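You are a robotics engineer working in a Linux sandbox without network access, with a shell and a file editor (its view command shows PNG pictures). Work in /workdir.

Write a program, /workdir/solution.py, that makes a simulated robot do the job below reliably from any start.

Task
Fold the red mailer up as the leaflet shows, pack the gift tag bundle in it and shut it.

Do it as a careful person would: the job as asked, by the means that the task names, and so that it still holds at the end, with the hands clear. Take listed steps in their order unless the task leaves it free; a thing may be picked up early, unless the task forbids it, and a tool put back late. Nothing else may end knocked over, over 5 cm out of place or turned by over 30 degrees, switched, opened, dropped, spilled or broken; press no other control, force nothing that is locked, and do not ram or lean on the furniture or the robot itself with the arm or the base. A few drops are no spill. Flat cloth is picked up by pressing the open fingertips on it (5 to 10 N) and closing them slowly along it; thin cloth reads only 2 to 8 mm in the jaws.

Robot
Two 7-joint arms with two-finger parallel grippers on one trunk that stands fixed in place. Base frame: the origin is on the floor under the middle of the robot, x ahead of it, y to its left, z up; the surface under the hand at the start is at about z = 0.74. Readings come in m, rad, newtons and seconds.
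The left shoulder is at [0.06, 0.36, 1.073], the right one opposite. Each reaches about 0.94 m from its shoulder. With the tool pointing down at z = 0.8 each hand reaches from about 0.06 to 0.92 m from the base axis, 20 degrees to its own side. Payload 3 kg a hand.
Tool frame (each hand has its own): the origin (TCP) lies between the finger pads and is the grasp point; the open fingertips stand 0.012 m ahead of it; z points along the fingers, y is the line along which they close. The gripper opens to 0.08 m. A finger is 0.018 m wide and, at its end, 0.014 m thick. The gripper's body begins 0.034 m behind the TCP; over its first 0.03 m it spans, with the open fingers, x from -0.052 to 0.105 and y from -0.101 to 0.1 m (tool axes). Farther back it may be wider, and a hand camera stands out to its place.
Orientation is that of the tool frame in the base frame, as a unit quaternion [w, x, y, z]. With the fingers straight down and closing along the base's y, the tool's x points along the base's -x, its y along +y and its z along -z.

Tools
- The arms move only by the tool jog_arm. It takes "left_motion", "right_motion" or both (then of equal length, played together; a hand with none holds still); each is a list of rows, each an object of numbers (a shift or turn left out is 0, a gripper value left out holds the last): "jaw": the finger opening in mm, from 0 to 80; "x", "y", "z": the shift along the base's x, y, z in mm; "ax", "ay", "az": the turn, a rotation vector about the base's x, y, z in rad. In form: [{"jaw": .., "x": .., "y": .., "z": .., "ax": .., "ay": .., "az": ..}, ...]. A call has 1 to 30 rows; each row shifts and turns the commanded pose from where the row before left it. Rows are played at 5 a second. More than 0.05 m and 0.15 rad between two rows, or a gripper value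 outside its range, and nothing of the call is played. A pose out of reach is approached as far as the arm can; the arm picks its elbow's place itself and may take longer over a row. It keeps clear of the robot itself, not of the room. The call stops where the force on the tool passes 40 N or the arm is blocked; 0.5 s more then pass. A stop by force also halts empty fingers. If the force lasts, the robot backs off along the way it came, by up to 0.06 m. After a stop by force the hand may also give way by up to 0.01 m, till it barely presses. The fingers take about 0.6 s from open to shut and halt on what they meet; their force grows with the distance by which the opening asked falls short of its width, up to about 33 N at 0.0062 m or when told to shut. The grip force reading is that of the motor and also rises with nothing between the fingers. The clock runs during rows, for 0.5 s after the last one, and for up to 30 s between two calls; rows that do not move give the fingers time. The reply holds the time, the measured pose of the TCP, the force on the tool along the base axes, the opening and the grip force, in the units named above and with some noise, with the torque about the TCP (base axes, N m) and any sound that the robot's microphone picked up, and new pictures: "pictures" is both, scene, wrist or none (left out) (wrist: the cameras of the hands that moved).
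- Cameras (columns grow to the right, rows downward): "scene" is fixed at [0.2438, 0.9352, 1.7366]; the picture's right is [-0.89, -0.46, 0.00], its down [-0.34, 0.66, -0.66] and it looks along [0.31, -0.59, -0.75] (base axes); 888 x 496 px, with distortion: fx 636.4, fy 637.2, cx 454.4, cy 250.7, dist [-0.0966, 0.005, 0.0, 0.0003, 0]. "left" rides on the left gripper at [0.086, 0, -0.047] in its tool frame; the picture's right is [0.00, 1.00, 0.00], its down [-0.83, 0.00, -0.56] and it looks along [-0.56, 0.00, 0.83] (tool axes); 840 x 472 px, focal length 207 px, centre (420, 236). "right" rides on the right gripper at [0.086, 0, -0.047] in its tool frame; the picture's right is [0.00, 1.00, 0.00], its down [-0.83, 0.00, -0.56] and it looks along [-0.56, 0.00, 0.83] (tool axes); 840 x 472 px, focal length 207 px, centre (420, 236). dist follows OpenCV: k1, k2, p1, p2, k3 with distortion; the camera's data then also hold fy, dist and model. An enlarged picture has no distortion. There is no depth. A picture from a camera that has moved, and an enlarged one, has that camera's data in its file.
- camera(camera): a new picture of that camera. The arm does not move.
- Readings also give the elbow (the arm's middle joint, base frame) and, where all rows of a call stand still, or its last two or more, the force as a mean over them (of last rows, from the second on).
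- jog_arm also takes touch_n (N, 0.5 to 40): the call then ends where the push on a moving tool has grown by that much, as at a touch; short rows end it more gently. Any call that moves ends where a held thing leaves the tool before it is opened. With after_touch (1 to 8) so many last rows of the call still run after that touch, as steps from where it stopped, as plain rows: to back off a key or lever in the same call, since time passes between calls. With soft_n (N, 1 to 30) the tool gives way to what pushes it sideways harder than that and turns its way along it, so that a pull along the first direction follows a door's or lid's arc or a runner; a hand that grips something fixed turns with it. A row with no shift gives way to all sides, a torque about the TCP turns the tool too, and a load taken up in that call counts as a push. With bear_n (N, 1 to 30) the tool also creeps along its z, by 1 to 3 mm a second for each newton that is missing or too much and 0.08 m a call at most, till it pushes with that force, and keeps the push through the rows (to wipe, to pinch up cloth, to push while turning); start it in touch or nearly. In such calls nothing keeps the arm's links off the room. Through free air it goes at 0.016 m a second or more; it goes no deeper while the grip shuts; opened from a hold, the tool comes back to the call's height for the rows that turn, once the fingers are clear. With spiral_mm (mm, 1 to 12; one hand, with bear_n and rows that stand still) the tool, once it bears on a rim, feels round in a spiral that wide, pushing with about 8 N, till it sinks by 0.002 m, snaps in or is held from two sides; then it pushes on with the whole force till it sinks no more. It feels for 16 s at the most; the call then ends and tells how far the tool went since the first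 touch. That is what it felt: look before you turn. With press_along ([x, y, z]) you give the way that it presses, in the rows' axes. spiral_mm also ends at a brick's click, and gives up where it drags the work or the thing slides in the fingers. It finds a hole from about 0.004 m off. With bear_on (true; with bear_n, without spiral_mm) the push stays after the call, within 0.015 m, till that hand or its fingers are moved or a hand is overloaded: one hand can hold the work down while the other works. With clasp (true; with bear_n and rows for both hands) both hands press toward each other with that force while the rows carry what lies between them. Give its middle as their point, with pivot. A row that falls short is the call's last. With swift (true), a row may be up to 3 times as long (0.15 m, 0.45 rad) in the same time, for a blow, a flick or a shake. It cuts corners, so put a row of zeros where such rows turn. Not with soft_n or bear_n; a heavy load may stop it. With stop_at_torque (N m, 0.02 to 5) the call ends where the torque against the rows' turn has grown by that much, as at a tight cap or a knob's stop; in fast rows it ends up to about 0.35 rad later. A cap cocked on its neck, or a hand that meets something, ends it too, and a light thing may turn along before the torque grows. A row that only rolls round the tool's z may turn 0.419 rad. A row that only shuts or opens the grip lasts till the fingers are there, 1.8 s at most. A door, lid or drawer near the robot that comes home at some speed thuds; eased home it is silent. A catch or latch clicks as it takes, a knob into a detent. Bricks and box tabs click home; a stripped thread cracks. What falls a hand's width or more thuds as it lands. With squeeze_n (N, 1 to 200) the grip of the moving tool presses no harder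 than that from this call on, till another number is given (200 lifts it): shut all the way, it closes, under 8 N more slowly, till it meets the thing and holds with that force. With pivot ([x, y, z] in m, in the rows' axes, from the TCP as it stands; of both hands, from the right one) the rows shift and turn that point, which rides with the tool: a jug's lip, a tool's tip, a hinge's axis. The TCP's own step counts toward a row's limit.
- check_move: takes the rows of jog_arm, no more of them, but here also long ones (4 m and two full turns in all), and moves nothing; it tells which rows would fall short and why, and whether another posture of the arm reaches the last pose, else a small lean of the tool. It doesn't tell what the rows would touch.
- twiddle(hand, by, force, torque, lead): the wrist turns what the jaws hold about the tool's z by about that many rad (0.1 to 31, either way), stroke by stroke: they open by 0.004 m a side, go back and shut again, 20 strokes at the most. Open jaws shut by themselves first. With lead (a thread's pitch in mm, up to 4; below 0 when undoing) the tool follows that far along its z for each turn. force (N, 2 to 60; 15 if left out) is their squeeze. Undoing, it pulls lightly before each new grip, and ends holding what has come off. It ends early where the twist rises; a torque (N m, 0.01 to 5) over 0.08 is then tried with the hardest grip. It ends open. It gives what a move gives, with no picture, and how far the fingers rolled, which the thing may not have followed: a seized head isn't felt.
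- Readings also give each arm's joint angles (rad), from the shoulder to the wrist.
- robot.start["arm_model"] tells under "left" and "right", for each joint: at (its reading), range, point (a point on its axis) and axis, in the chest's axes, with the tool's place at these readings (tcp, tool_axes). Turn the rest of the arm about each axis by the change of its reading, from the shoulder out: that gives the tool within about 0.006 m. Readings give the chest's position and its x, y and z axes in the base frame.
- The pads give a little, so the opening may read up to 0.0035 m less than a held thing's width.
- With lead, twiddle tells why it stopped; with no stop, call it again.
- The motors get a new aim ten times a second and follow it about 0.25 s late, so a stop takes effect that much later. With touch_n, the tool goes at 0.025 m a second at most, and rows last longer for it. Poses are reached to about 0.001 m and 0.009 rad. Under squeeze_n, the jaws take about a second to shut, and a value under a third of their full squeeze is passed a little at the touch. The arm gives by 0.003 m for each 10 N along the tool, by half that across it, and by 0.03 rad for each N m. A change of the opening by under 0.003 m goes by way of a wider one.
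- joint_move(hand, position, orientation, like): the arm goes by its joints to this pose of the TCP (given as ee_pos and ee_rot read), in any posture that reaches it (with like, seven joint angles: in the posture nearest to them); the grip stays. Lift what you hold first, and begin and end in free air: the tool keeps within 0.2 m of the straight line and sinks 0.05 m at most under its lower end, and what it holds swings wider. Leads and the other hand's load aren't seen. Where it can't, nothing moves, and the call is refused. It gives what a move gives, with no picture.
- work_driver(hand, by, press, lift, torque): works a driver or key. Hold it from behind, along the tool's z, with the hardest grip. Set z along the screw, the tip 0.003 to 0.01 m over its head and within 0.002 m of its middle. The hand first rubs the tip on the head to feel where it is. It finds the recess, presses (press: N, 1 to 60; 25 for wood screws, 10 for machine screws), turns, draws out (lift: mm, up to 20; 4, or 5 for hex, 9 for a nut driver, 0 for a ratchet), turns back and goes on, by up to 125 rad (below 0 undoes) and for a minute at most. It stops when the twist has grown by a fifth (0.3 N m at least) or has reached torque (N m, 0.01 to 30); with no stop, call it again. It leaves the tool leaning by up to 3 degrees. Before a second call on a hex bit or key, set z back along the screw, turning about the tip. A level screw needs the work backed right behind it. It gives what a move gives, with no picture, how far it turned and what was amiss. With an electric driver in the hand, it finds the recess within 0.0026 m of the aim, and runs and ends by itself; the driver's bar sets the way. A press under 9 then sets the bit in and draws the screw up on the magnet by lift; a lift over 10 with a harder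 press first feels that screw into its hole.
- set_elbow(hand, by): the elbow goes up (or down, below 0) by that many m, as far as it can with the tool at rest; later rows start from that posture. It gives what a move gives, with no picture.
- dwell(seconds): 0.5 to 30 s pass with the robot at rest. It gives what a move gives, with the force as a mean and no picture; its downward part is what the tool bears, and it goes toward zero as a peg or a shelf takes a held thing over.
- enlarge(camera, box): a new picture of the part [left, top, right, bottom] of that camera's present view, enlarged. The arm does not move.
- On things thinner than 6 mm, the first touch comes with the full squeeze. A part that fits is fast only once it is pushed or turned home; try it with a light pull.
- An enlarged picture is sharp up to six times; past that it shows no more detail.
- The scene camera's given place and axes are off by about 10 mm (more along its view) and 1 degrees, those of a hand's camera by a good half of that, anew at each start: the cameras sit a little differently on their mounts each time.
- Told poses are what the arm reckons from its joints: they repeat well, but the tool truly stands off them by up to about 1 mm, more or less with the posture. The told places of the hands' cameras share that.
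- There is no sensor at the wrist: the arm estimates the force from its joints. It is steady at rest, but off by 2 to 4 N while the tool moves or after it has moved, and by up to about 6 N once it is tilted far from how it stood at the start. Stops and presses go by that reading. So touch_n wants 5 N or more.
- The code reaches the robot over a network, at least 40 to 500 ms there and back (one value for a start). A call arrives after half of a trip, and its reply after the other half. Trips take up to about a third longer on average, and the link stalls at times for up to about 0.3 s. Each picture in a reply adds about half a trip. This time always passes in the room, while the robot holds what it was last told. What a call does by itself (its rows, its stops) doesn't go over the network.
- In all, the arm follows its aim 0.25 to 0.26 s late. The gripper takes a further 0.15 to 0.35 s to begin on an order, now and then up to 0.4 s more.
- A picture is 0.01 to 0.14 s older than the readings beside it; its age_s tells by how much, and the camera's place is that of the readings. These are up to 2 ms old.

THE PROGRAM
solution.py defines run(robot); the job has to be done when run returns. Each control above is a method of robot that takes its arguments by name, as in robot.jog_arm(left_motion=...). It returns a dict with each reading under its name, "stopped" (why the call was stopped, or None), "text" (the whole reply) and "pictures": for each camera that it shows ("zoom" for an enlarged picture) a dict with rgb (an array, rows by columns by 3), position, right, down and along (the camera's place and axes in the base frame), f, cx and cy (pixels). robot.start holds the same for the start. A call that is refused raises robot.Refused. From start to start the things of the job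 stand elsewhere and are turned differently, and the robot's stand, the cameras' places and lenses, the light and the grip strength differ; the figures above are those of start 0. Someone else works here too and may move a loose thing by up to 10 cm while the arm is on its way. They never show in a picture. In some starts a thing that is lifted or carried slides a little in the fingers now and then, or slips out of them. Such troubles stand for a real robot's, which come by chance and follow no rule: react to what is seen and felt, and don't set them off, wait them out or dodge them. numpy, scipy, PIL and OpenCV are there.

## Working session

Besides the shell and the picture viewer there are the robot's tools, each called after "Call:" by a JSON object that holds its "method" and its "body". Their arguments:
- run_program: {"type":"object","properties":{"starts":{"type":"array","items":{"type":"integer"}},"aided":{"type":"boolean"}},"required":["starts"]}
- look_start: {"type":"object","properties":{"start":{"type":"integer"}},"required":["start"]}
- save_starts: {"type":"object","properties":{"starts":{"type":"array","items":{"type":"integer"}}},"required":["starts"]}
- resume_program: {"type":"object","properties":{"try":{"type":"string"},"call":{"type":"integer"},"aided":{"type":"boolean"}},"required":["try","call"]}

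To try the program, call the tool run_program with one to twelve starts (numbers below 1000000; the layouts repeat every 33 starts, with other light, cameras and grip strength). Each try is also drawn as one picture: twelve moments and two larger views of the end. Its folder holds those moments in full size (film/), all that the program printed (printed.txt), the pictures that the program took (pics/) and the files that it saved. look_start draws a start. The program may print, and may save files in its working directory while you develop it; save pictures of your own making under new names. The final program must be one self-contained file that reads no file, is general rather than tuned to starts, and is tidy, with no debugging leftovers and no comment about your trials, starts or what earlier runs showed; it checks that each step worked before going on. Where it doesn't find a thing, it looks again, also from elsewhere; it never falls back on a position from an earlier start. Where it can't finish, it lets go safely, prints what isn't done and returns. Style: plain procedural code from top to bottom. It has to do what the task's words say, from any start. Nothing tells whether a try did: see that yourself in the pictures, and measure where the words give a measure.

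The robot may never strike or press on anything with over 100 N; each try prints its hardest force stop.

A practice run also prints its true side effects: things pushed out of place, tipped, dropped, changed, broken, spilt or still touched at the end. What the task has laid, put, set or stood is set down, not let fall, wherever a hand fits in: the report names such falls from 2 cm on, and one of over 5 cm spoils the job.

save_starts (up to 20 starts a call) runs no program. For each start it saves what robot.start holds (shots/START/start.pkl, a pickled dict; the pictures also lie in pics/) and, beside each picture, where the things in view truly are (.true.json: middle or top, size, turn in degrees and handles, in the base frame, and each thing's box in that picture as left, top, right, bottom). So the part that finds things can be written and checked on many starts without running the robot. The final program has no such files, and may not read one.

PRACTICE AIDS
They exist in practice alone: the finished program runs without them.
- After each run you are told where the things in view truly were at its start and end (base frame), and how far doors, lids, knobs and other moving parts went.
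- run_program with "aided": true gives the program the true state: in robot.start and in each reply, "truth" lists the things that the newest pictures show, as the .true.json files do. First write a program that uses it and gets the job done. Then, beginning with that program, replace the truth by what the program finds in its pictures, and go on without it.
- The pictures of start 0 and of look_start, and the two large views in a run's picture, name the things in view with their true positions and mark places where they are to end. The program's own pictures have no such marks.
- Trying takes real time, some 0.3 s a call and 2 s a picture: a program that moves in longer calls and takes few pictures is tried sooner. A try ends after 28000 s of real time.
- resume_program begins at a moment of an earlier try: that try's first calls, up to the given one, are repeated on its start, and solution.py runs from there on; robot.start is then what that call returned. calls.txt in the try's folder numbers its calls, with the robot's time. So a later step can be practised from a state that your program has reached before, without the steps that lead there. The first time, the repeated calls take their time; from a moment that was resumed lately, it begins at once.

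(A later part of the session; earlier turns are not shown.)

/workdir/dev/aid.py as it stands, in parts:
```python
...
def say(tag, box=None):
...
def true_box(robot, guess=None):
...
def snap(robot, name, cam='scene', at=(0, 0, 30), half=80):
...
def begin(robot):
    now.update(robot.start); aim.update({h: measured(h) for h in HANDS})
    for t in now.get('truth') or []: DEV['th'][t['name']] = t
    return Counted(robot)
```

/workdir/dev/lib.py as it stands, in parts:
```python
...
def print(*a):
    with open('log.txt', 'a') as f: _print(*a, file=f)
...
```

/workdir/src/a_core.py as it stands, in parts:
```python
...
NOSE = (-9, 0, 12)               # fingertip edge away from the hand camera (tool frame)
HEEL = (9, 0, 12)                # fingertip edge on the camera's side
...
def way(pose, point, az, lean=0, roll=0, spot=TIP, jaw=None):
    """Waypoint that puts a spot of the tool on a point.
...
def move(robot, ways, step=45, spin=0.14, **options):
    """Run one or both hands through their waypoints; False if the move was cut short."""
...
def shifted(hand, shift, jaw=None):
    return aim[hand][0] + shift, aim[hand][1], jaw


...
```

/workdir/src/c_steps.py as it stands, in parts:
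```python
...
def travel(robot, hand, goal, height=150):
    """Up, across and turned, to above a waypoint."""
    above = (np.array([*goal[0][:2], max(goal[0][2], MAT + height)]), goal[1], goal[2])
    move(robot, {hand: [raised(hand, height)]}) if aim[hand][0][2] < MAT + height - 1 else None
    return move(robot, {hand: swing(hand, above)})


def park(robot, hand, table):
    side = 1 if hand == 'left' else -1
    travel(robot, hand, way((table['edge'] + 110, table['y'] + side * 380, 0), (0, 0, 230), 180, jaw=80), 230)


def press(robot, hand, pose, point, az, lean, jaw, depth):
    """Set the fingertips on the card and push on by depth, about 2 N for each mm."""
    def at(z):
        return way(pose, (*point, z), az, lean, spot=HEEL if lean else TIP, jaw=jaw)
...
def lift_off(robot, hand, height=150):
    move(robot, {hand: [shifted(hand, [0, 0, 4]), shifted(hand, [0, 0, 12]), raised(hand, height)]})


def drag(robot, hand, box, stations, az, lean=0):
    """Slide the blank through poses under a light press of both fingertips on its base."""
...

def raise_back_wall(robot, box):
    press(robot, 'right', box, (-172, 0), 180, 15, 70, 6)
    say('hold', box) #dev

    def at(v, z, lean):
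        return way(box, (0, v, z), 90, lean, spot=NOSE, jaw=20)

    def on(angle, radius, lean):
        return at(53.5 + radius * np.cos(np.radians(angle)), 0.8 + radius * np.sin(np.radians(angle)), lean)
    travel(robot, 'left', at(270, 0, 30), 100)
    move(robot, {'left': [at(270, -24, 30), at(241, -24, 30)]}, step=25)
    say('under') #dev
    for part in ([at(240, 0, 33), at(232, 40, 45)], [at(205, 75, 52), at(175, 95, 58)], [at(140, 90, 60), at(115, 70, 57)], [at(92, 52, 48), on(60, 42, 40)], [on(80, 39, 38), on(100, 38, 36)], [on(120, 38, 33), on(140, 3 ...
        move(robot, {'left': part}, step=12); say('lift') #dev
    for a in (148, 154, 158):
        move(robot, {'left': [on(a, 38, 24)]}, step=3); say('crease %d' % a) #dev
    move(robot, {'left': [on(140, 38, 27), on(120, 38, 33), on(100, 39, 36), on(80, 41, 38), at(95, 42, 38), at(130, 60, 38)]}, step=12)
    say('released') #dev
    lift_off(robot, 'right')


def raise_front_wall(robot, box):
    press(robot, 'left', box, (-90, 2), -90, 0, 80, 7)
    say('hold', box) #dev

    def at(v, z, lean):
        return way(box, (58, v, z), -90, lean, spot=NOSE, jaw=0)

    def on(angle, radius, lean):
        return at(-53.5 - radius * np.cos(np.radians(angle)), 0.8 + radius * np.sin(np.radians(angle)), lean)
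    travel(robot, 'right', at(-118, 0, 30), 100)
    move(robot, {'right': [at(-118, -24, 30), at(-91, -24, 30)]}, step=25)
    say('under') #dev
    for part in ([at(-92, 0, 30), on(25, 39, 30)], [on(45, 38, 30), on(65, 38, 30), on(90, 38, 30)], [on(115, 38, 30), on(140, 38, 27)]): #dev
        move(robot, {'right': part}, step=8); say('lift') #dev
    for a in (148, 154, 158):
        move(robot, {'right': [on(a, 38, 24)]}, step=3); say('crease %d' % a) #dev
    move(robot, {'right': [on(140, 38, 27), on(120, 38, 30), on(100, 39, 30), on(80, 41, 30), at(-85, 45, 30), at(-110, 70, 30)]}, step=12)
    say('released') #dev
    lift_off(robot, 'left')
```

```bash
cd /workdir; cat dev/aid.py dev/x1.py dev/dry.py dev/build.sh /tmp/d.py; cat dev/kin.py
```

```text
# ---------------------------------------------------------------- development aids
import builtins
from PIL import Image
np.set_printoptions(precision=1, suppress=True, linewidth=200)
DEV = {'n': 0, 'box': (600, 0, -90), 'th': {}}
def log(*a):
    with open('log.txt', 'a') as f: builtins.print(*a, file=f)
def f1(v): return '[' + ' '.join('%.1f' % x for x in v) + ']'
def check_reply(ways):
    for t in now.get('truth') or []: DEV['th'][t['name']] = t
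    if now['stopped']: log('STOPPED', now['stopped'][:110])
    for l in now['text'].split('\n'):
        if any(k in l for k in ('sound', 'click', 'heard', 'short', 'slid', 'left the')): log('   >', l[:200])
def short(n): return ''.join(w[0] if w not in ('wing', 'wall') else w[:2] for w in n.split()[2:])
def ang(n): return DEV['th']['red mailer ' + n]['now']
def say(tag, box=None):
    if box is not None: DEV['box'] = box
    box = DEV['box']; B = turn('z', box[2]); c = place(box, (0, 0, 0))
    tr = now.get('truth') or []
    a = ' '.join(sorted('%s=%.0f' % (short(t['name']), t['now']) for t in tr if 'now' in t and abs(t['now']) > 0.9))
    m = [t for t in tr if t['name'] == 'red mailer']
    mm = (f1(B.T @ (np.array(m[0]['centre']) * 1000 - c)) + ' y%.0f t%.0f' % (wrap(m[0]['yaw'] - box[2]), m[0]['tilt'])) if m else ''
    hs = ''
    for h in HANDS:
        p, R = measured(h); q = B.T @ (p + R @ np.array(TIP, float) - c)
        if q[2] < 230: hs += ' %s%s f%s' % (h[0].upper(), f1(q), '[' + ' '.join('%.0f' % x for x in B.T @ np.array(now[h + '_wrist_force'])) + ']') + (' w%.1f' % (1000 * now[h + '_width']) if now[h + '_grip_force'] > 4 else '')
    log('%s #%d t=%.0f%s | %s %s' % (tag, DEV.get('calls', 0), now['t'], hs, a, mm))
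PIV = {'': (0, 0), 'back wall': (0, 53.5), 'front wall': (0, -53.5), 'left outer wall': (-85.85, 0), 'right outer wall': (85.85, 0)}
def true_box(robot, guess=None):
    if getattr(robot, 'dry', False): return tuple(guess if guess is not None else robot.box)
    A, Bp = [], []; seen = {}
    for cam in ('scene', 'left', 'right'):
        now.update(robot.enlarge(camera=cam, box=[0, 0, 888, 496] if cam == 'scene' else [0, 0, 840, 472]) if cam != 'scene' else robot.camera(camera='scene'))
        for t in now.get('truth') or []: seen[t['name']] = t
        if sum(('red mailer ' + k).strip() in seen for k in PIV) >= 3 and 'red mailer' in seen: break
    DEV['th'].update(seen)
    for k, p in PIV.items():
        n = ('red mailer ' + k).strip()
        if n in seen: A.append(p); Bp.append(np.array(seen[n]['pivot' if k else 'centre'][:2]) * 1000)
    if len(A) < 2: log('truth: too few'); return guess
    A = np.array(A, float); Bp = np.array(Bp); a0 = A - A.mean(0); b0 = Bp - Bp.mean(0)
    a = np.degrees(np.arctan2((a0[:, 0] * b0[:, 1] - a0[:, 1] * b0[:, 0]).sum(), (a0 * b0).sum()))
    c = Bp.mean(0) - turn('z', a)[:2, :2] @ A.mean(0)
    log('true box', f1([*c, a]), '' if guess is None else 'off ' + f1([c[0] - guess[0], c[1] - guess[1], wrap(a - guess[2])]))
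    DEV['box'] = (c[0], c[1], a)
    return (c[0], c[1], a)
def pix(pic, P):
    d = np.atleast_2d(P) / 1000 - pic['position']
    x = d @ pic['right'] / (d @ pic['along']); y = d @ pic['down'] / (d @ pic['along'])
    if pic.get('dist') is not None:
        k1, k2 = pic['dist'][:2]; r2 = x * x + y * y; g = 1 + k1 * r2 + k2 * r2 * r2; x, y = x * g, y * g
    return np.column_stack([pic['cx'] + pic['f'] * x, pic['cy'] + pic.get('fy', pic['f']) * y])
def snap(robot, name, cam='scene', at=(0, 0, 30), half=80):
    if getattr(robot, 'dry', False): return
    if cam == 'scene':
        if 'scenepic' not in DEV: DEV['scenepic'] = robot.camera(camera='scene')['pictures']['scene']
        pic = DEV['scenepic']
    else:
        p, R = measured(cam); pic = dict(position=(p + R @ np.array([86, 0, -47.])) / 1000, right=R[:, 1], down=R @ [-0.8275, 0, -0.5615], along=R @ [-0.5615, 0, 0.8275], f=206.8, cx=420, cy=236)
    c = pix(pic, place(DEV['box'], at))[0]
    w, h = (888, 496) if cam == 'scene' else (840, 472)
    hw = min(half * 16 / 9, w / 2); cx = np.clip(c[0], hw, w - hw); cy = np.clip(c[1], half, h - half)
    r = robot.enlarge(camera=cam, box=[int(cx - hw), int(cy - half), int(cx + hw), int(cy + half)])
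    now.update(r); DEV['n'] += 1
    Image.fromarray(r['pictures']['zoom']['rgb']).save('%02d_%s.png' % (DEV['n'], name))
class Counted:
    def __init__(s, robot): s._r = robot
    def __getattr__(s, n):
        f = getattr(s._r, n)
        if n in ('jog_arm', 'camera', 'enlarge', 'dwell', 'check_move', 'joint_move', 'set_elbow'):
            def g(**k):
                DEV['calls'] = DEV.get('calls', 0) + 1; return f(**k)
            return g
        return f
def begin(robot):
    now.update(robot.start); aim.update({h: measured(h) for h in HANDS})
    for t in now.get('truth') or []: DEV['th'][t['name']] = t
    return Counted(robot)
def run(robot):
    robot = begin(robot)
    table = dict(edge=getattr(robot, 'edge', 390), y=getattr(robot, 'y0', 110))
    box = true_box(robot)
    park(robot, 'right', table)
    goal = (table['edge'] + 212, table['y'], 90)
    d = 90 - box[2]
    drag(robot, 'left', box, [(table['edge'] + 170, table['y'], box[2]), (table['edge'] + 170, table['y'], 90), goal], 100 - d / 2 - box[2])
    park(robot, 'left', table)
    box = true_box(robot, goal)
    raise_back_wall(robot, box)
    park(robot, 'left', table)
    park(robot, 'right', table)
    box = true_box(robot, box); snap(robot, 'back')
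"""kinematic dry run of a built program: reach, joint margins, arm-arm and table clearance per call"""
import sys, numpy as np, pickle, os
sys.path.insert(0, '/workdir/dev'); import kin
from scipy.spatial.transform import Rotation as Rot
def segdist(a, b, c, d):
    t = np.linspace(0, 1, 12)[:, None]; P = a + t * (b - a); Q = c + t * (d - c)
    return np.sqrt(((P[:, None] - Q[None]) ** 2).sum(-1)).min()
def ball(c, r):
    k = np.arange(26) + .5; z = 1 - 2 * k / 26; a = k * 2.39996
    return c + 1.05 * r * np.c_[np.sqrt(1 - z * z) * np.cos(a), np.sqrt(1 - z * z) * np.sin(a), z]
def arm_parts(h, q, jaw):
    P, R, pts, axs = kin.fk(h, q, True); parts = kin.hand_world(P, R, jaw)
    w = pts[5]; a6 = axs[5]; a5 = axs[4] * np.sign((w - pts[3]) @ axs[4])
    parts['wrist'] = np.vstack([ball(w - a6 * 10, 52), ball(w + a6 * 75, 50)])
    parts['wrist2'] = np.vstack([ball(w, 50), ball(P - R[:, 2] * 207, 48)])
    parts['fore'] = np.vstack([ball(w + a6 * 75, 45), ball(w - a5 * 250, 60)])
    parts['elbow'] = np.vstack([ball(w - a5 * 250, 62), ball(pts[3], 75)])
    return parts
class Refused(Exception): pass
class Dry:
    dry = True; Refused = Refused
    def __init__(s, k=15, edge=390, box=None, verbose=True):
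        st = pickle.load(open('/workdir/shots/%d/start.pkl' % k, 'rb')); s.edge = edge; s.verbose = verbose
        s.q = {h: np.array(st[h + '_joint angles']) for h in ('left', 'right')}
        s.pose = {h: kin.fk(h, s.q[h]) for h in s.q}; s.jaw = {h: 80. for h in s.q}; s.t = 0; s.n = 0; s.box = box
        s.start = s.reply(); s.worst = {}; s.obst = None
    def reply(s):
        r = dict(t=s.t, stopped=None, text='', pictures={})
        for h in s.q:
            p, R = s.pose[h]; x, y, z, w = Rot.from_matrix(R).as_quat()
            r.update({h + '_ee_pos': p / 1000, h + '_ee_rot': [w, x, y, z], h + '_wrist_force': [0, 0, 0], h + '_wrist_torque': [0, 0, 0], h + '_width': s.jaw[h] / 1000, h + '_grip_force': 0, h + '_joint angles': s.q[h]})
        return r
    def dwell(s, seconds): s.t += seconds; return s.reply()
    def jog_arm(s, left_motion=None, right_motion=None, **kw):
        rows = {h: m for h, m in (('left', left_motion), ('right', right_motion)) if m}; s.n += 1
        N = len(next(iter(rows.values()))); res = dict(arms=(999, ''), table=(999, ''), joint=(9, ''), reach=(0, ''))
        for i in range(N):
            for h, m in rows.items():
                r = m[i]; p, R = s.pose[h]; d = np.array([r.get(k, 0) for k in 'xyz']); a = np.array([r.get(k, 0) for k in ('ax', 'ay', 'az')])
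                assert np.linalg.norm(d) <= 50.01 and np.linalg.norm(a) <= 0.1501
                s.pose[h] = (p + d, Rot.from_rotvec(a).as_matrix() @ R); s.jaw[h] = r.get('jaw', s.jaw[h])
                s.q[h], err, mar = kin.ik(h, *s.pose[h], s.q[h])
                j = int(np.argmin(np.minimum(s.q[h] - kin.LO, kin.HI - s.q[h])))
                res['joint'] = min(res['joint'], (round(mar, 2), '%s j%d' % (h[0], j + 1))); res['reach'] = min(res['reach'], (-round(err), h[0]))
            if i % 2 and i != N - 1: continue
            A = {h: arm_parts(h, s.q[h], s.jaw[h]) for h in s.q}
            d, pair = kin.clearance(A['left'], A['right']); res['arms'] = min(res['arms'], (round(d), '%s/%s' % pair))
            slabs = dict(table=kin.boxpts((s.edge, s.edge + 600), (-900, 900), (600, 740)), stand=kin.boxpts((-200, 185), (-520, 520), (600, 745)),
                         leaflet=np.array([[x, y, z] for y in (-400, 500) for x, z in ((s.edge + 440, 740), (s.edge + 560, 1020), (s.edge + 600, 740))], float))
            for h in rows:
                d, pair = kin.clearance(A[h], slabs, skip=(('f+', 'table'), ('f-', 'table'))); res['table'] = min(res['table'], (round(d), '%s %s/%s' % (h[0], *pair)))
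        s.t += N * 0.2 + 0.7
        bad = res['arms'][0] < 20 or res['table'][0] < 12 or res['joint'][0] < 0.12 or res['reach'][0] < -1
        if s.verbose or bad: print('%s call %d rows %d %s' % ('!!' if bad else '  ', s.n, N, ' '.join('%s=%s(%s)' % (k, *v) for k, v in res.items() if k != 'reach' or v[0])))
        return s.reply()
def load(path='/workdir/solution.py'):
    g = {}; exec(compile(open(path).read(), path, 'exec'), g); g['log'] = print; return g
#!/bin/bash
# development build: sources + aids + experiment
cd /workdir; cat src/*.py dev/aid.py "${@/#/dev/}" > solution.py
import sys; sys.path.insert(0,'/workdir/dev'); import dry
for edge,y0,v in ((390,110,True),(390,-40,False),(550,130,False)):
    print('----',edge,y0)
    g=dry.load(); r=dry.Dry(15,edge,(edge+205,52,-17),v); r.y0=y0
    if not v: g['say']=lambda *a:None
    g['run'](r)
import numpy as np, pickle
from scipy.spatial.transform import Rotation as Rot
from scipy.optimize import least_squares
from scipy.spatial import cKDTree, ConvexHull
AM = pickle.load(open('/workdir/shots/0/start.pkl','rb'))['arm_model']
CH = np.array([0,0,1073.])
def rod(a,t):
    K=np.array([[0,-a[2],a[1]],[a[2],0,-a[0]],[-a[1],a[0],0]]); return np.eye(3)+np.sin(t)*K+(1-np.cos(t))*K@K
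def fk(h,q,full=False):
    m=AM[h]; R=np.eye(3); t=np.zeros(3); pts=[]; axs=[]
    for i in range(7):
        a=np.array(m['axis'][i]); a/=np.linalg.norm(a); p=np.array(m['point'][i])*1000
        pts.append(R@p+t+CH); axs.append(R@a)
        Ri=rod(a,q[i]-m['at'][i]); t=t+R@(p-Ri@p); R=R@Ri
    P=R@(np.array(m['tcp'])*1000)+t+CH; Rt=R@np.array(m['tool_axes']).T
    return (P,Rt,np.array(pts),np.array(axs)) if full else (P,Rt)
LO=np.array(AM['left']['range'])[:,0]; HI=np.array(AM['left']['range'])[:,1]
def ik(h,p,R,q0=None,w3=1.0):
    """damped IK keeping j3 small; limits ignored, margin reported"""
    q=np.array([0.3,0.4,0.1,2.0,0,0.7,0.]) if q0 is None else np.array(q0,float)
    for it in range(100):
        P,Rt,pts,axs=fk(h,q,True)
        e=np.r_[(p-P)/300,Rot.from_matrix(R@Rt.T).as_rotvec()]
        J=np.vstack([np.cross(axs,P-pts).T/300,axs.T])
        Jp=J.T@np.linalg.inv(J@J.T+1e-4*np.eye(6))
        g=np.zeros(7); g[2]=-(q[2]-0.1)*0.5*w3
        g+=-2*np.clip(q-(HI-0.25),0,None)+2*np.clip(LO+0.25-q,0,None)
        dq=Jp@e+(np.eye(7)-np.linalg.pinv(J)@J)@g*0.5
        n=np.abs(dq).max(); q=q+dq*min(1,0.3/max(n,1e-9))
        if n<1e-4: break
    P,Rt=fk(h,q); err=np.linalg.norm(p-P)
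    if q0 is None:
        if q[6]>HI[6]+0.28: q[6]-=2*np.pi
        if q[6]<LO[6]-0.28: q[6]+=2*np.pi
    return q,err,min((q-LO).min(),(HI-q).min())
def boxpts(x,y,z): return np.array([[a,b,c] for a in x for b in y for c in z],float)
def hand_parts(jaw):
    j=jaw/2; P={}
    for s,n in ((1,'f+'),(-1,'f-')):
        P[n]=np.vstack([boxpts((-9,9),(s*j,s*(j+13.5)),(12,)),boxpts((-10.5,10.5),(s*j,s*(j+25.5)),(-24,-35))])
    P['body']=np.vstack([boxpts((-17,17),(-98,98),(-34.5,)),boxpts((-20,20),(-104,104),(-46,-110)),boxpts((-32,32),(-32,32),(-100,))])
    P['block']=boxpts((-53,-28),(-18,18),(-44,-87))
    P['cam']=np.array([[x,y,z] for x,z in ((74,-62),(94,-47),(114,-72),(94,-88)) for y in (-16,16)],float)
    P['stalk']=np.array([[x,y,z] for x,z in ((28,-90),(32,-102),(80,-69),(86,-81)) for y in (-7,7)],float)
    a=np.linspace(0,2*np.pi,12,endpoint=False)
    P['l7']=np.array([[46*np.cos(t),46*np.sin(t),z] for t in a for z in (-108,-160)])
    P['grip']=boxpts((-25,25),(-100,100),(-108,-135))
    P['l6']=np.array([[54*np.cos(t),54*np.sin(t),z] for t in a for z in (-155,-265)])
    return P
def hand_world(p,R,jaw): return {k:v@R.T+p for k,v in hand_parts(jaw).items()}
def gjk(A,B):
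    """distance between convex point sets (0 when they overlap), Gilbert's iteration with simplex QP"""
    from scipy.optimize import nnls
    D=(A[:,None,:]-B[None,:,:]).reshape(-1,3)
    M=np.vstack([D.T,np.full(len(D),1e4)]); x,_=nnls(M,np.array([0,0,0,1e4]),maxiter=2000)
    return np.linalg.norm(D.T@x/x.sum())
def clearance(PA,PB,skip=()):
    best=(1e9,None)
    c=[]
    for a,A in PA.items():
        for b,B in PB.items():
            if (a,b) in skip or a in skip or b in skip: continue
            gap=np.linalg.norm(np.maximum(0,np.maximum(A.min(0)-B.max(0),B.min(0)-A.max(0))))
            c.append((gap,a,b))
    for gap,a,b in sorted(c):
        if gap>=best[0]: break
        d=gjk(PA[a],PB[b])
        if d<best[0]: best=(d,(a,b))
    return best
if __name__=='__main__':
    print(fk('left',[0.264,0.799,0.159,1.798,0.829,0.532,1.162]))
    P,R=fk('left',[0.264,0.799,0.159,1.798,0.829,0.532,1.162]); print(ik('left',P,R))
    P,R=fk('right',[0.415,0.569,0.162,2.232,-0.251,0.358,0.841]); print(P,ik('right',P,R))
```

View /workdir/start0/pics/000_scene.png

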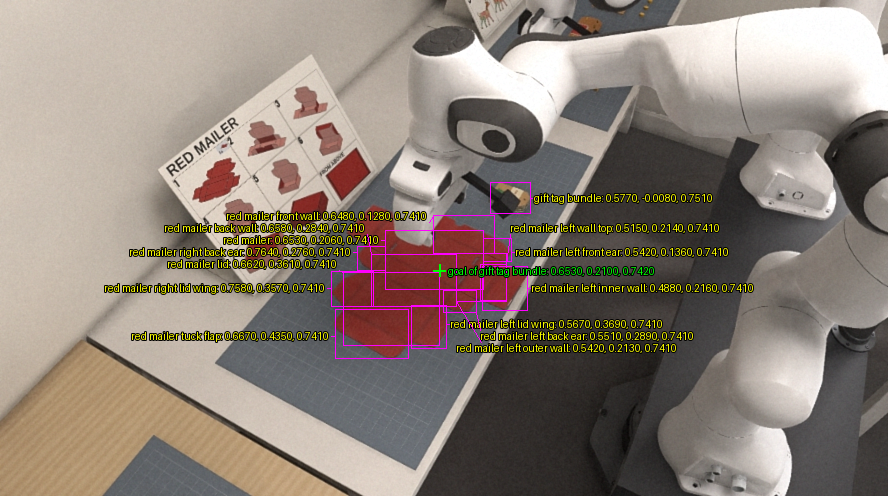

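```bash
cd /workdir; python - <<'E'
import re
s=open('src/c_steps.py').read()
old=s[s.index("    travel(robot, 'left', at(270, 0, 30), 100)"):s.index("    for a in (148, 154, 158):")]
new='''    travel(robot, 'left', at(266, 0, 20), 100)
    move(robot, {'left': [at(266, -18, 20), at(243, -22, 33)]}, step=25)
    say('under') #dev
    for part in ([at(240, 0, 36), at(230, 35, 40)], [at(205, 60, 40), at(175, 70, 40)], [at(140, 65, 40), at(115, 55, 40)], [at(92, 45, 40), on(60, 42, 40)], [on(80, 39, 38), on(100, 38, 36)], [on(120, 38, 33), on(140, 38, 27)]): #dev
        move(robot, {'left': part}, step=12); say('lift') #dev
'''
s=s.replace(old,new)
open('src/c_steps.py','w').write(s)
E
sed -i 's/+ 212/+ 218/' dev/x1.py; dev/build.sh x1.py; python /tmp/d.py 2>&1 | grep -v '^[a-z]' | cut -c1-150
```

```text
---- 390 110
   call 1 rows 2 arms=255(body/body) table=273(r body/table) joint=0.53(r j4)
   call 2 rows 18 arms=177(l6/body) table=185(l body/table) joint=0.95(l j4)
   call 3 rows 3 arms=177(l6/body) table=59(l body/table) joint=1.03(l j2)
   call 4 rows 5 arms=177(l6/body) table=46(l body/table) joint=1.0(l j2)
   call 5 rows 30 arms=182(l6/body) table=46(l body/table) joint=0.9(l j4)
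   call 6 rows 9 arms=224(grip/body) table=46(l body/table) joint=0.9(l j4)
   call 7 rows 5 arms=186(body/body) table=50(l body/table) joint=1.02(l j4)
   call 8 rows 2 arms=184(body/body) table=225(l body/table) joint=1.03(l j4)
   call 9 rows 9 arms=221(body/body) table=266(l body/table) joint=0.56(l j4)
   call 10 rows 12 arms=393(body/wrist) table=171(r cam/table) joint=0.54(r j4)
   call 11 rows 3 arms=382(body/wrist) table=47(r cam/table) joint=0.99(r j6)
   call 12 rows 6 arms=382(body/wrist) table=31(r cam/table) joint=0.96(r j6)
!! call 13 rows 10 arms=146(body/wrist) table=114(l cam/stand) joint=0.04(l j4)
!! call 14 rows 7 arms=120(wrist/wrist) table=19(l cam/stand) joint=-0.33(l j7)
   call 15 rows 5 arms=163(body/body) table=33(l cam/stand) joint=0.13(l j2)
   call 16 rows 6 arms=110(body/wrist) table=58(l cam/stand) joint=0.14(l j2)
   call 17 rows 6 arms=73(grip/wrist) table=37(l cam/table) joint=0.21(l j2)
   call 18 rows 5 arms=59(body/body) table=16(l cam/table) joint=0.12(l j7)
!! call 19 rows 4 arms=37(grip/wrist) table=19(l cam/table) joint=-0.09(l j7)
!! call 20 rows 4 arms=32(grip/wrist) table=26(l cam/table) joint=-0.08(l j7)
   call 21 rows 2 arms=30(body/block) table=32(l cam/table) joint=0.18(l j7)
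   call 22 rows 2 arms=28(body/block) table=29(l cam/table) joint=0.26(l j7)
   call 23 rows 1 arms=27(body/block) table=27(l cam/table) joint=0.26(l j7)
!! call 24 rows 14 arms=33(grip/wrist) table=24(l cam/table) joint=-0.09(l j7)
   call 25 rows 5 arms=76(body/body) table=35(r cam/table) joint=0.97(r j6)
   call 26 rows 4 arms=66(body/wrist) table=90(l cam/table) joint=0.21(l j7)
   call 27 rows 9 arms=86(body/wrist) table=220(l cam/table) joint=0.24(l j2)
   call 28 rows 2 arms=399(body/wrist) table=199(r body/leaflet) joint=1.03(r j4)
   call 29 rows 12 arms=420(body/wrist) table=226(r body/leaflet) joint=0.53(r j4)
---- 390 -40
!! call 14 rows 7 arms=156(wrist/wrist) table=19(l cam/stand) joint=0.08(l j7)
!! call 24 rows 14 arms=27(grip/wrist) table=24(l cam/table) joint=-0.25(l j7)
!! call 26 rows 4 arms=70(body/wrist) table=90(l cam/table) joint=-0.14(l j7)
---- 550 130
!! call 14 rows 7 arms=149(grip/fore) table=49(l body/table) joint=-0.02(l j7)
!! call 15 rows 5 arms=163(body/body) table=54(l body/table) joint=0.1(l j7)
!! call 16 rows 6 arms=106(body/wrist) table=82(l body/table) joint=-0.09(l j7)
!! call 17 rows 6 arms=75(grip/wrist) table=37(l cam/table) joint=-0.08(l j7)
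!! call 18 rows 5 arms=59(body/body) table=16(l cam/table) joint=-0.01(l j7)
!! call 19 rows 4 arms=43(grip/wrist) table=19(l cam/table) joint=0.06(l j7)
!! call 24 rows 14 arms=35(body/block) table=24(l cam/table) joint=-0.02(l j7)
!! call 26 rows 4 arms=68(body/wrist) table=90(l cam/table) joint=0.02(l j7)
```

```bash
cd /workdir; cat > /tmp/map.py <<'E'
import sys; sys.path.insert(0,'/workdir/dev'); import kin, numpy as np
from scipy.spatial.transform import Rotation as Rot
def turn(a,d): return Rot.from_euler(a,d,degrees=True).as_matrix()
np.set_printoptions(precision=2,suppress=True,linewidth=200)
for h in ('left','right'):
  for P in ((350,50),(550,50),(700,50)):
    print(h,P)
    for az in (90,120,150,180,210,240,270):
        q=None; out=''
        s=1 if h=='left' else -1
        q=np.array([-0.4*s,0.5,0.1,2.0,0,0.6,0.])
        for a in np.linspace(180,az,5): q,e,m=kin.ik(h,np.array([*P,760.]),turn('z',a)@np.diag([1.,-1,-1]),q)
        for lean in range(0,46,5):
            R=turn('z',az)@turn('y',lean)@np.diag([1.,-1,-1])
            q,e,m=kin.ik(h,np.array([*P,760.]),R,q)
            if lean in (0,30,40): out+=' | %d: %s m%.2f'%(lean,q[[2,4,5,6]],m)
        print('  az',az,out)
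E
python /tmp/map.py
```

```text
left (350, 50)
  az 90  | 0: [ 0.1  -0.25  0.16 -0.57] m0.44 | 30: [ 0.26 -0.86 -0.45 -0.35] m0.13 | 40: [ 0.46 -0.78 -0.53 -0.63] m0.04
  az 120  | 0: [ 0.1  -0.25  0.16 -0.04] m0.44 | 30: [ 0.19 -0.14 -0.7  -0.27] m-0.12 | 40: [ 0.32 -0.14 -0.96 -0.42] m-0.39
  az 150  | 0: [ 0.1  -0.25  0.16  0.48] m0.44 | 30: [ 1.04 -2.34  0.78  1.96] m0.12 | 40: [ 1.09 -2.65  1.09  1.84] m0.21
  az 180  | 0: [ 0.1  -0.25  0.16  1.  ] m0.44 | 30: [ 1.22 -2.38  1.64  1.98] m0.09 | 40: [ 1.15 -2.62  1.79  1.99] m0.07
  az 210  | 0: [ 0.1  -0.24  0.16  1.52] m0.44 | 30: [-0.86 -0.11  0.13  1.83] m0.25 | 40: [-0.93  0.44  0.22  1.55] m0.47
  az 240  | 0: [-0.01  0.03  0.15  1.84] m0.23 | 30: [-0.88  0.3   0.52  1.93] m0.15 | 40: [-0.96  0.37  0.68  1.93] m0.14
  az 270  | 0: [-0.31  0.64  0.21  1.92] m0.16 | 30: [-1.02  0.7   0.95  2.05] m0.03 | 40: [-1.08  0.69  1.16  2.06] m0.01
left (550, 50)
  az 90  | 0: [ 0.1  -0.14  0.45 -0.91] m0.97 | 30: [ 0.1   1.22  0.42 -2.18] m0.95 | 40: [ 0.1   1.45  0.56 -2.43] m0.96
  az 120  | 0: [ 0.1  -0.14  0.45 -0.39] m0.97 | 30: [ 0.1   1.79  0.16 -2.19] m0.73 | 40: [ 0.1   2.17  0.32 -2.62] m0.69
  az 150  | 0: [ 0.1  -0.14  0.45  0.14] m0.97 | 30: [ 0.08  0.22 -0.39 -0.17] m0.19 | 40: [ 0.04  0.1  -0.65 -0.05] m-0.08
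  az 180  | 0: [ 0.1  -0.14  0.45  0.66] m0.97 | 30: [ 0.31 -1.78  0.4   2.11] m-0.04 | 40: [ 0.96 -2.22  0.97  2.11] m-0.03
  az 210  | 0: [ 0.1  -0.14  0.45  1.18] m0.90 | 30: [-0.49 -0.74  0.27  1.96] m0.11 | 40: [-0.82 -0.43  0.18  1.88] m0.20
  az 240  | 0: [ 0.1  -0.14  0.45  1.71] m0.37 | 30: [-0.58 -0.18  0.59  1.99] m0.09 | 40: [-0.76 -0.1   0.67  2.  ] m0.08
  az 270  | 0: [-0.23  0.32  0.46  1.92] m0.16 | 30: [-0.78  0.31  0.96  2.09] m-0.01 | 40: [-0.85  0.29  1.13  2.13] m-0.05
left (700, 50)
  az 90  | 0: [ 0.1  -0.12  0.74 -1.05] m0.79 | 30: [ 0.1   0.77  0.6  -1.84] m0.82 | 40: [ 0.1   1.03  0.69 -2.08] m0.81
  az 120  | 0: [ 0.1  -0.12  0.74 -0.53] m0.79 | 30: [ 0.1   0.99  0.25 -1.54] m0.83 | 40: [ 0.1   1.52  0.31 -2.04] m0.85
  az 150  | 0: [ 0.1  -0.12  0.74 -0.01] m0.79 | 30: [ 0.07 -0.21 -0.09  0.08] m0.49 | 40: [ 0.1  -0.04 -0.35 -0.1 ] m0.23
  az 180  | 0: [ 0.1  -0.12  0.74  0.52] m0.79 | 30: [ 0.1  -1.25  0.27  1.53] m0.55 | 40: [ 0.25 -1.83  0.4   2.  ] m0.08
  az 210  | 0: [ 0.1  -0.12  0.74  1.04] m0.79 | 30: [ 0.07 -1.02  0.58  1.84] m0.23 | 40: [-0.19 -1.07  0.53  2.03] m0.05
  az 240  | 0: [ 0.1  -0.12  0.74  1.56] m0.51 | 30: [-0.21 -0.48  0.84  1.98] m0.10 | 40: [-0.35 -0.5   0.9   2.05] m0.03
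  az 270  | 0: [-0.15  0.18  0.75  1.93] m0.15 | 30: [-0.48  0.01  1.22  2.15] m-0.07 | 40: [-0.42 -0.15  1.44  2.22] m-0.15
right (350, 50)
  az 90  | 0: [-0.49  0.73  0.41  2.01] m0.07 | 30: [-1.01  0.71  1.15  2.16] m-0.08 | 40: [-1.06  0.67  1.35  2.19] m-0.11
  az 120  | 0: [-0.11  0.18  0.3   1.87] m0.21 | 30: [-0.82  0.29  0.73  2.01] m0.07 | 40: [-0.92  0.32  0.9   2.02] m0.05
  az 150  | 0: [ 0.1  -0.16  0.3   1.6 ] m0.48 | 30: [-0.73 -0.17  0.36  1.92] m0.16 | 40: [-0.88 -0.02  0.42  1.9 ] m0.18
  az 180  | 0: [ 0.1  -0.16  0.3   1.07] m0.69 | 30: [-0.82 -0.59 -0.04  1.83] m0.25 | 40: [-0.79  0.9  -0.05  0.77] m0.53
  az 210  | 0: [ 0.1  -0.17  0.3   0.55] m0.69 | 30: [ 0.77 -2.12  0.6   2.12] m-0.04 | 40: [ 1.13 -2.49  1.15  1.91] m0.17
  az 240  | 0: [ 0.1  -0.17  0.3   0.03] m0.69 | 30: [ 0.11 -0.03 -0.55 -0.13] m0.03 | 40: [ 0.15 -0.05 -0.82 -0.16] m-0.25
  az 270  | 0: [ 0.1  -0.17  0.3  -0.49] m0.69 | 30: [ 0.1   1.94  0.25 -2.5 ] m0.76 | 40: [ 0.1   2.15  0.44 -2.76] m0.71
right (550, 50)
  az 90  | 0: [-0.36  0.45  0.62  1.98] m0.09 | 30: [-0.75  0.35  1.18  2.19] m-0.11 | 40: [-0.78  0.27  1.38  2.25] m-0.17
  az 120  | 0: [ 0.1  -0.13  0.57  1.82] m0.25 | 30: [-0.51 -0.13  0.8   2.03] m0.05 | 40: [-0.64 -0.12  0.91  2.07] m0.01
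  az 150  | 0: [ 0.1  -0.13  0.57  1.3 ] m0.78 | 30: [-0.28 -0.7   0.5   1.97] m0.11 | 40: [-0.61 -0.55  0.46  1.99] m0.09
  az 180  | 0: [ 0.1  -0.13  0.57  0.78] m0.97 | 30: [ 0.   -1.35  0.33  1.94] m0.13 | 40: [ 0.43 -1.86  0.67  2.24] m-0.16
  az 210  | 0: [ 0.1  -0.13  0.57  0.26] m0.97 | 30: [ 0.1  -1.76  0.08  1.75] m0.33 | 40: [ 0.63 -2.31  0.43  1.98] m0.09
  az 240  | 0: [ 0.1  -0.13  0.57 -0.27] m0.97 | 30: [ 0.34 -0.13 -0.18 -0.42] m0.39 | 40: [ 0.2  -0.56 -0.44 -0.03] m0.14
  az 270  | 0: [ 0.1  -0.13  0.57 -0.79] m0.97 | 30: [ 0.1   1.14  0.37 -1.96] m0.95 | 40: [ 0.1   1.46  0.49 -2.28] m0.99
right (700, 50)
  az 90  | 0: [-0.26  0.29  0.92  2.01] m0.06 | 30: [-0.29 -0.1   1.48  2.27] m-0.19 | 40: [-0.38 -0.11  1.6   2.27] m-0.20
  az 120  | 0: [ 0.1  -0.11  0.91  1.67] m0.41 | 30: [-0.12 -0.46  1.1   1.98] m0.10 | 40: [-0.14 -0.58  1.23  2.05] m0.03
  az 150  | 0: [ 0.1  -0.11  0.91  1.14] m0.62 | 30: [ 0.1  -0.88  0.75  1.78] m0.30 | 40: [-0.05 -0.99  0.75  1.95] m0.13
  az 180  | 0: [ 0.1  -0.11  0.91  0.62] m0.62 | 30: [ 0.1  -1.02  0.39  1.42] m0.66 | 40: [ 0.1  -1.47  0.4   1.83] m0.24
  az 210  | 0: [ 0.1  -0.11  0.91  0.1 ] m0.62 | 30: [ 0.07 -0.57  0.07  0.51] m0.64 | 40: [-0.14 -0.27 -0.23  0.38] m0.35
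  az 240  | 0: [ 0.1  -0.11  0.91 -0.43] m0.62 | 30: [ 0.1   0.73  0.24 -1.18] m0.74 | 40: [ 0.1   1.37  0.23 -1.78] m0.73
  az 270  | 0: [ 0.1  -0.11  0.91 -0.95] m0.62 | 30: [ 0.1   0.69  0.61 -1.64] m0.70 | 40: [ 0.1   0.99  0.64 -1.9 ] m0.70
```

```bash
cd /workdir; python - <<'E'
s=open('src/c_steps.py').read()
i=s.index("def raise_back_wall")
s=s[:i]+'''def raise_back_wall(robot, box):
    press(robot, 'right', box, (0, -35), -90, 18, 80, 6)
    say('hold', box) #dev

    def at(v, z, lean):
        return way(box, (-42, v, z), 90, lean, spot=NOSE, jaw=0)

    def on(angle, radius, lean):
        return at(53.5 + radius * np.cos(np.radians(angle)), 0.8 + radius * np.sin(np.radians(angle)), lean)
    travel(robot, 'left', at(272, 0, 33), 100)
    move(robot, {'left': [at(272, -16, 33), at(250, -16, 33)]}, step=25)
    say('under') #dev
    for part in ([at(240, 5, 36), at(228, 35, 40)], [at(205, 60, 40), at(175, 70, 40)], [at(140, 65, 40), at(115, 55, 40)], [at(92, 45, 40), on(60, 42, 40)], [on(80, 39, 38), on(100, 38, 36)]): #dev
        move(robot, {'left': part}, step=12); say('lift') #dev
        snap(robot, 'lift', at=(0, 80, 50), half=110) #dev
    move(robot, {'left': [on(80, 39, 38), on(52, 41, 42)]}, step=12); say('eased') #dev
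    move(robot, {'right': [shifted('right', [0, 0, 4]), shifted('right', [0, 0, 16])]})
    hold = [way(box, (0, -92, z), -90, 18, spot=HEEL) for z in (10, 3, 1, -5)]
    move(robot, {'right': hold[:1]})
    move(robot, {'right': hold[1:]}, step=3); say('hold2') #dev
    for part in ([on(70, 40, 40), on(90, 38, 38)], [on(105, 38, 36), on(120, 38, 33)], [on(140, 38, 27)]): #dev
        move(robot, {'left': part}, step=8); say('bend') #dev
    for a in (148, 154):
        move(robot, {'left': [on(a, 38, 24)]}, step=3); say('crease %d' % a) #dev
    snap(robot, 'crease', at=(0, 0, 50), half=110) #dev
    move(robot, {'left': [on(140, 38, 27), on(120, 38, 33), on(100, 39, 36), on(80, 41, 38), at(95, 42, 38), at(130, 60, 38)]}, step=12)
    say('released') #dev
    lift_off(robot, 'right')


def raise_front_wall(robot, box):
    press(robot, 'left', box, (-90, 12), -90, 0, 80, 7)
    say('hold', box) #dev

    def at(v, z, lean=15):
        return way(box, (58, v, z), -90, lean, spot=NOSE, jaw=0)

    def on(angle, radius):
        return at(-53.5 - radius * np.cos(np.radians(angle)), 0.8 + radius * np.sin(np.radians(angle)))
    travel(robot, 'right', at(-118, 0), 100)
    move(robot, {'right': [at(-118, -24), at(-101, -24)]}, step=25)
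    say('under') #dev
    for part in ([at(-96, -9)], [at(-91, 6)], [at(-85, 19)], [on(55, 38), on(70, 38), on(90, 38)], [on(115, 38), on(140, 38)]): #dev
        move(robot, {'right': part}, step=6); say('lift') #dev
    for a in (148, 154, 158):
        move(robot, {'right': [on(a, 38)]}, step=3); say('crease %d' % a) #dev
    move(robot, {'right': [on(140, 38), on(120, 38), on(100, 39), on(80, 41), at(-85, 45), at(-110, 70)]}, step=12)
    say('released') #dev
    lift_off(robot, 'left')
'''
open('src/c_steps.py','w').write(s)
E
cat > dev/x1.py <<'E'
def run(robot):
    robot = begin(robot)
    table = dict(edge=getattr(robot, 'edge', 390), y=100)
    box = true_box(robot)
    park(robot, 'right', table)
    goal = (table['edge'] + 105, 170, 25)
    d = 25 - box[2]
    drag(robot, 'left', box, [(table['edge'] + 150, 170, box[2]), (table['edge'] + 150, 170, 25), goal], 100 - d / 2 - box[2])
    park(robot, 'left', table)
    box = true_box(robot, goal)
    raise_back_wall(robot, box)
    park(robot, 'left', table)
    park(robot, 'right', table)
    box = true_box(robot, box); snap(robot, 'back')
    goal = (table['edge'] + 66, 150, -90)
    drag(robot, 'right', box, [(table['edge'] + 130, 150, -30), (table['edge'] + 130, 150, -90), goal], -90)
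    park(robot, 'right', table)
    box = true_box(robot, goal); snap(robot, 'turned')
    raise_front_wall(robot, box)
    park(robot, 'left', table)
    park(robot, 'right', table)
    box = true_box(robot, box); snap(robot, 'front')
E
sed -i 's/((390,110,True),(390,-40,False),(550,130,False))/((390,110,False),(470,-40,False),(550,130,False))/' /tmp/d.py
dev/build.sh x1.py; python /tmp/d.py 2>&1 | grep -v '^[a-z]' | cut -c1-150
```

```text
---- 390 110
!! call 13 rows 9 arms=194(body/wrist) table=120(l body/table) joint=0.05(l j4)
!! call 14 rows 6 arms=220(wrist/wrist) table=9(l body/table) joint=0.09(l j4)
!! call 20 rows 4 arms=48(wrist/wrist) table=8(l cam/table) joint=0.36(l j4)
!! call 27 rows 2 arms=19(wrist/wrist) table=32(l cam/table) joint=0.53(l j4)
!! call 28 rows 2 arms=16(wrist/wrist) table=29(l cam/table) joint=0.55(l j4)
!! call 31 rows 4 arms=169(block/wrist) table=88(l cam/table) joint=0.07(l j4)
!! call 32 rows 10 arms=180(block/wrist) table=218(l cam/table) joint=0.09(l j4)
!! call 52 rows 6 arms=12(body/body) table=63(r body/table) joint=0.45(r j7)
!! call 53 rows 2 arms=10(body/body) table=59(r body/table) joint=0.47(r j7)
!! call 54 rows 2 arms=8(body/body) table=56(r body/table) joint=0.47(r j7)
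!! call 55 rows 1 arms=8(body/body) table=53(r body/table) joint=0.47(r j7)
!! call 56 rows 13 arms=12(body/body) table=63(r body/table) joint=0.37(r j7)
---- 470 -40
!! call 14 rows 6 arms=222(wrist/wrist) table=9(l body/table) joint=0.29(l j4)
!! call 20 rows 4 arms=53(wrist/wrist) table=8(l cam/table) joint=0.57(l j4)
!! call 52 rows 6 arms=12(body/body) table=63(r body/table) joint=0.66(r j7)
!! call 53 rows 2 arms=10(body/body) table=59(r body/table) joint=0.7(r j7)
!! call 54 rows 2 arms=8(body/body) table=56(r body/table) joint=0.7(r j7)
!! call 55 rows 1 arms=8(body/body) table=53(r body/table) joint=0.69(r j7)
!! call 56 rows 13 arms=12(body/body) table=63(r body/table) joint=0.58(r j7)
---- 550 130
!! call 14 rows 6 arms=228(wrist/wrist) table=9(l body/table) joint=0.51(l j4)
!! call 20 rows 4 arms=56(block/block) table=8(l cam/table) joint=0.79(l j4)
!! call 38 rows 30 arms=155(body/l6) table=46(r body/table) joint=0.24(r j2) reach=-5(r)
!! call 52 rows 6 arms=12(body/body) table=63(r body/table) joint=0.86(r j7)
!! call 53 rows 2 arms=10(body/body) table=59(r body/table) joint=0.91(r j7)
!! call 54 rows 2 arms=8(body/body) table=56(r body/table) joint=0.9(r j2)
!! call 55 rows 1 arms=8(body/body) table=53(r body/table) joint=0.89(r j2)
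!! call 56 rows 13 arms=12(body/body) table=63(r body/table) joint=0.77(r j7)
```

```bash
cd /workdir; python - <<'E'
s=open('src/c_steps.py').read()
s=s.replace("return way(box, (-42, v, z), 90, lean, spot=NOSE, jaw=0)","return way(box, (-42, v, z), 90 - 10 * np.clip((v - 100) / 130, 0, 1), lean, spot=NOSE, jaw=0)")
s=s.replace("return at(-53.5 - radius * np.cos(np.radians(angle)), 0.8 + radius * np.sin(np.radians(angle)))","return at(-53.5 - radius * np.cos(np.radians(angle)), 0.8 + radius * np.sin(np.radians(angle)), 15 + max(0, angle - 60) / 10)")
s=s.replace("on(52, 41, 42)]","on(54, 42, 39)]")
open('src/c_steps.py','w').write(s)
E
dev/build.sh x1.py; python /tmp/d.py 2>&1 | grep -v '^[a-z]' | cut -c1-150
```

```text
---- 390 110
!! call 13 rows 11 arms=198(body/wrist) table=109(l cam/table) joint=0.09(l j4)
!! call 14 rows 6 arms=221(wrist/wrist) table=9(l body/table) joint=0.12(l j4)
!! call 27 rows 2 arms=19(wrist/wrist) table=32(l cam/table) joint=0.53(l j4)
!! call 28 rows 2 arms=16(wrist/wrist) table=29(l cam/table) joint=0.55(l j4)
!! call 31 rows 4 arms=170(block/wrist) table=87(l cam/table) joint=0.08(l j4)
!! call 32 rows 10 arms=181(block/wrist) table=217(l cam/table) joint=0.1(l j4)
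---- 470 -40
!! call 14 rows 6 arms=224(wrist/wrist) table=9(l body/table) joint=0.33(l j4)
---- 550 130
!! call 14 rows 6 arms=233(wrist/wrist) table=9(l body/table) joint=0.55(l j4)
!! call 38 rows 30 arms=155(body/l6) table=46(r body/table) joint=0.24(r j2) reach=-5(r)
```

Call:
{"method": "run_program", "body": {"starts": [15], "aided": true}}

```text
start 15: the program crashed; ended at 0 s after 0 calls; force stops 0; side effects: none; picture: runs/018_start15/film.png
truly, at the start (base frame, m): red mailer middle [0.595, 0.052, 0.741], turned -17.0 degrees; gift tag bundle middle [0.664, -0.204, 0.751], turned 82.0 degrees; red mailer inside top [0.596, 0.056, 0.742], turned -17.0 degrees; red mailer lid middle [0.64, 0.201, 0.741], turned to -0.0 degrees (shut 90.0, open 0.0); red mailer back wall middle [0.618, 0.127, 0.741], turned to -0.0 degrees (shut 90.0, open 0.0); red mailer left lid wing middle [0.549, 0.231, 0.741], turned to 0.0 degrees (shut 90.0, open 0.0); red mailer left back ear middle [0.515, 0.156, 0.741], turned to 0.0 degrees (shut 90.0, open 0.0); red mailer tuck flap middle [0.662, 0.272, 0.741], turned to -0.0 degrees (shut 90.0, open 0.0); red mailer right lid wing middle [0.733, 0.175, 0.741], turned to 0.0 degrees (shut 90.0, open 0.0); red mailer right back ear middle [0.719, 0.094, 0.741], turned to 0.0 degrees (shut 90.0, open 0.0); red mailer left outer wall middle [0.489, 0.084, 0.741], turned to -0.0 degrees (shut 90.0, open 0.0); red mailer left wall top middle [0.463, 0.092, 0.741], turned to 0.0 degrees (shut 90.0, open 0.0); red mailer left inner wall middle [0.437, 0.1, 0.741], turned to 0.0 degrees (shut 90.0, open 0.0); red mailer right outer wall middle [0.701, 0.02, 0.741], turned to -0.0 degrees (shut 90.0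, open 0.0); red mailer front wall middle [0.572, -0.023, 0.741], turned to 0.0 degrees (shut 90.0, open 0.0); red mailer right wall top middle [0.727, 0.012, 0.741], turned to 0.0 degrees (shut 90.0, open 0.0)
truly, at the end (base frame, m): red mailer middle [0.595, 0.052, 0.741], turned -17.0 degrees; gift tag bundle middle [0.664, -0.204, 0.751], turned 82.0 degrees; red mailer inside top [0.596, 0.056, 0.742], turned -17.0 degrees; red mailer lid middle [0.64, 0.201, 0.741], turned to -0.0 degrees (shut 90.0, open 0.0); red mailer back wall middle [0.618, 0.127, 0.741], turned to -0.0 degrees (shut 90.0, open 0.0); red mailer left lid wing middle [0.549, 0.231, 0.741], turned to 0.0 degrees (shut 90.0, open 0.0); red mailer left back ear middle [0.515, 0.156, 0.741], turned to 0.0 degrees (shut 90.0, open 0.0); red mailer tuck flap middle [0.662, 0.272, 0.741], turned to -0.0 degrees (shut 90.0, open 0.0); red mailer right lid wing middle [0.733, 0.175, 0.741], turned to 0.0 degrees (shut 90.0, open 0.0); red mailer right back ear middle [0.719, 0.094, 0.741], turned to 0.0 degrees (shut 90.0, open 0.0); red mailer left outer wall middle [0.489, 0.084, 0.741], turned to -0.0 degrees (shut 90.0, open 0.0); red mailer left wall top middle [0.463, 0.092, 0.741], turned to 0.0 degrees (shut 90.0, open 0.0); red mailer left inner wall middle [0.437, 0.1, 0.741], turned to 0.0 degrees (shut 90.0, open 0.0); red mailer right outer wall middle [0.701, 0.02, 0.741], turned to -0.0 degrees (shut 90.0, open 0.0); red mailer front wall middle [0.572, -0.023, 0.741], turned to 0.0 degrees (shut 90.0, open 0.0); red mailer right wall top middle [0.727, 0.012, 0.741], turned to 0.0 degrees (shut 90.0, open 0.0)
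truly, parts that move: red mailer lid turns from 90 (shut) to 0 (open) degrees: -0 at the start, -0 to -0 on the way, -0 at the end; red mailer back wall turns from 90 (shut) to 0 (open) degrees: -0 at the start, -0 to -0 on the way, -0 at the end; red mailer left lid wing turns from 90 (shut) to 0 (open) degrees: 0 at the start, 0 to 0 on the way, 0 at the end; red mailer left back ear turns from 90 (shut) to 0 (open) degrees: 0 at the start, 0 to 0 on the way, 0 at the end; red mailer tuck flap turns from 90 (shut) to 0 (open) degrees: -0 at the start, -0 to -0 on the way, -0 at the end; red mailer right lid wing turns from 90 (shut) to 0 (open) degrees: 0 at the start, 0 to 0 on the way, 0 at the end; red mailer right back ear turns from 90 (shut) to 0 (open) degrees: 0 at the start, 0 to 0 on the way, 0 at the end; red mailer left outer wall turns from 90 (shut) to 0 (open) degrees: -0 at the start, -0 to -0 on the way, -0 at the end
Traceback (most recent call last):
  File "solution.py", line 283, in run
    box = true_box(robot)
  File "solution.py", line 231, in true_box
    if getattr(robot, 'dry', False): return tuple(guess if guess is not None else robot.box)
                                            ~~~~~^^^^^^^^^^^^^^^^^^^^^^^^^^^^^^^^^^^^^^^^^^^
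TypeError: 'function' object is not iterable
```

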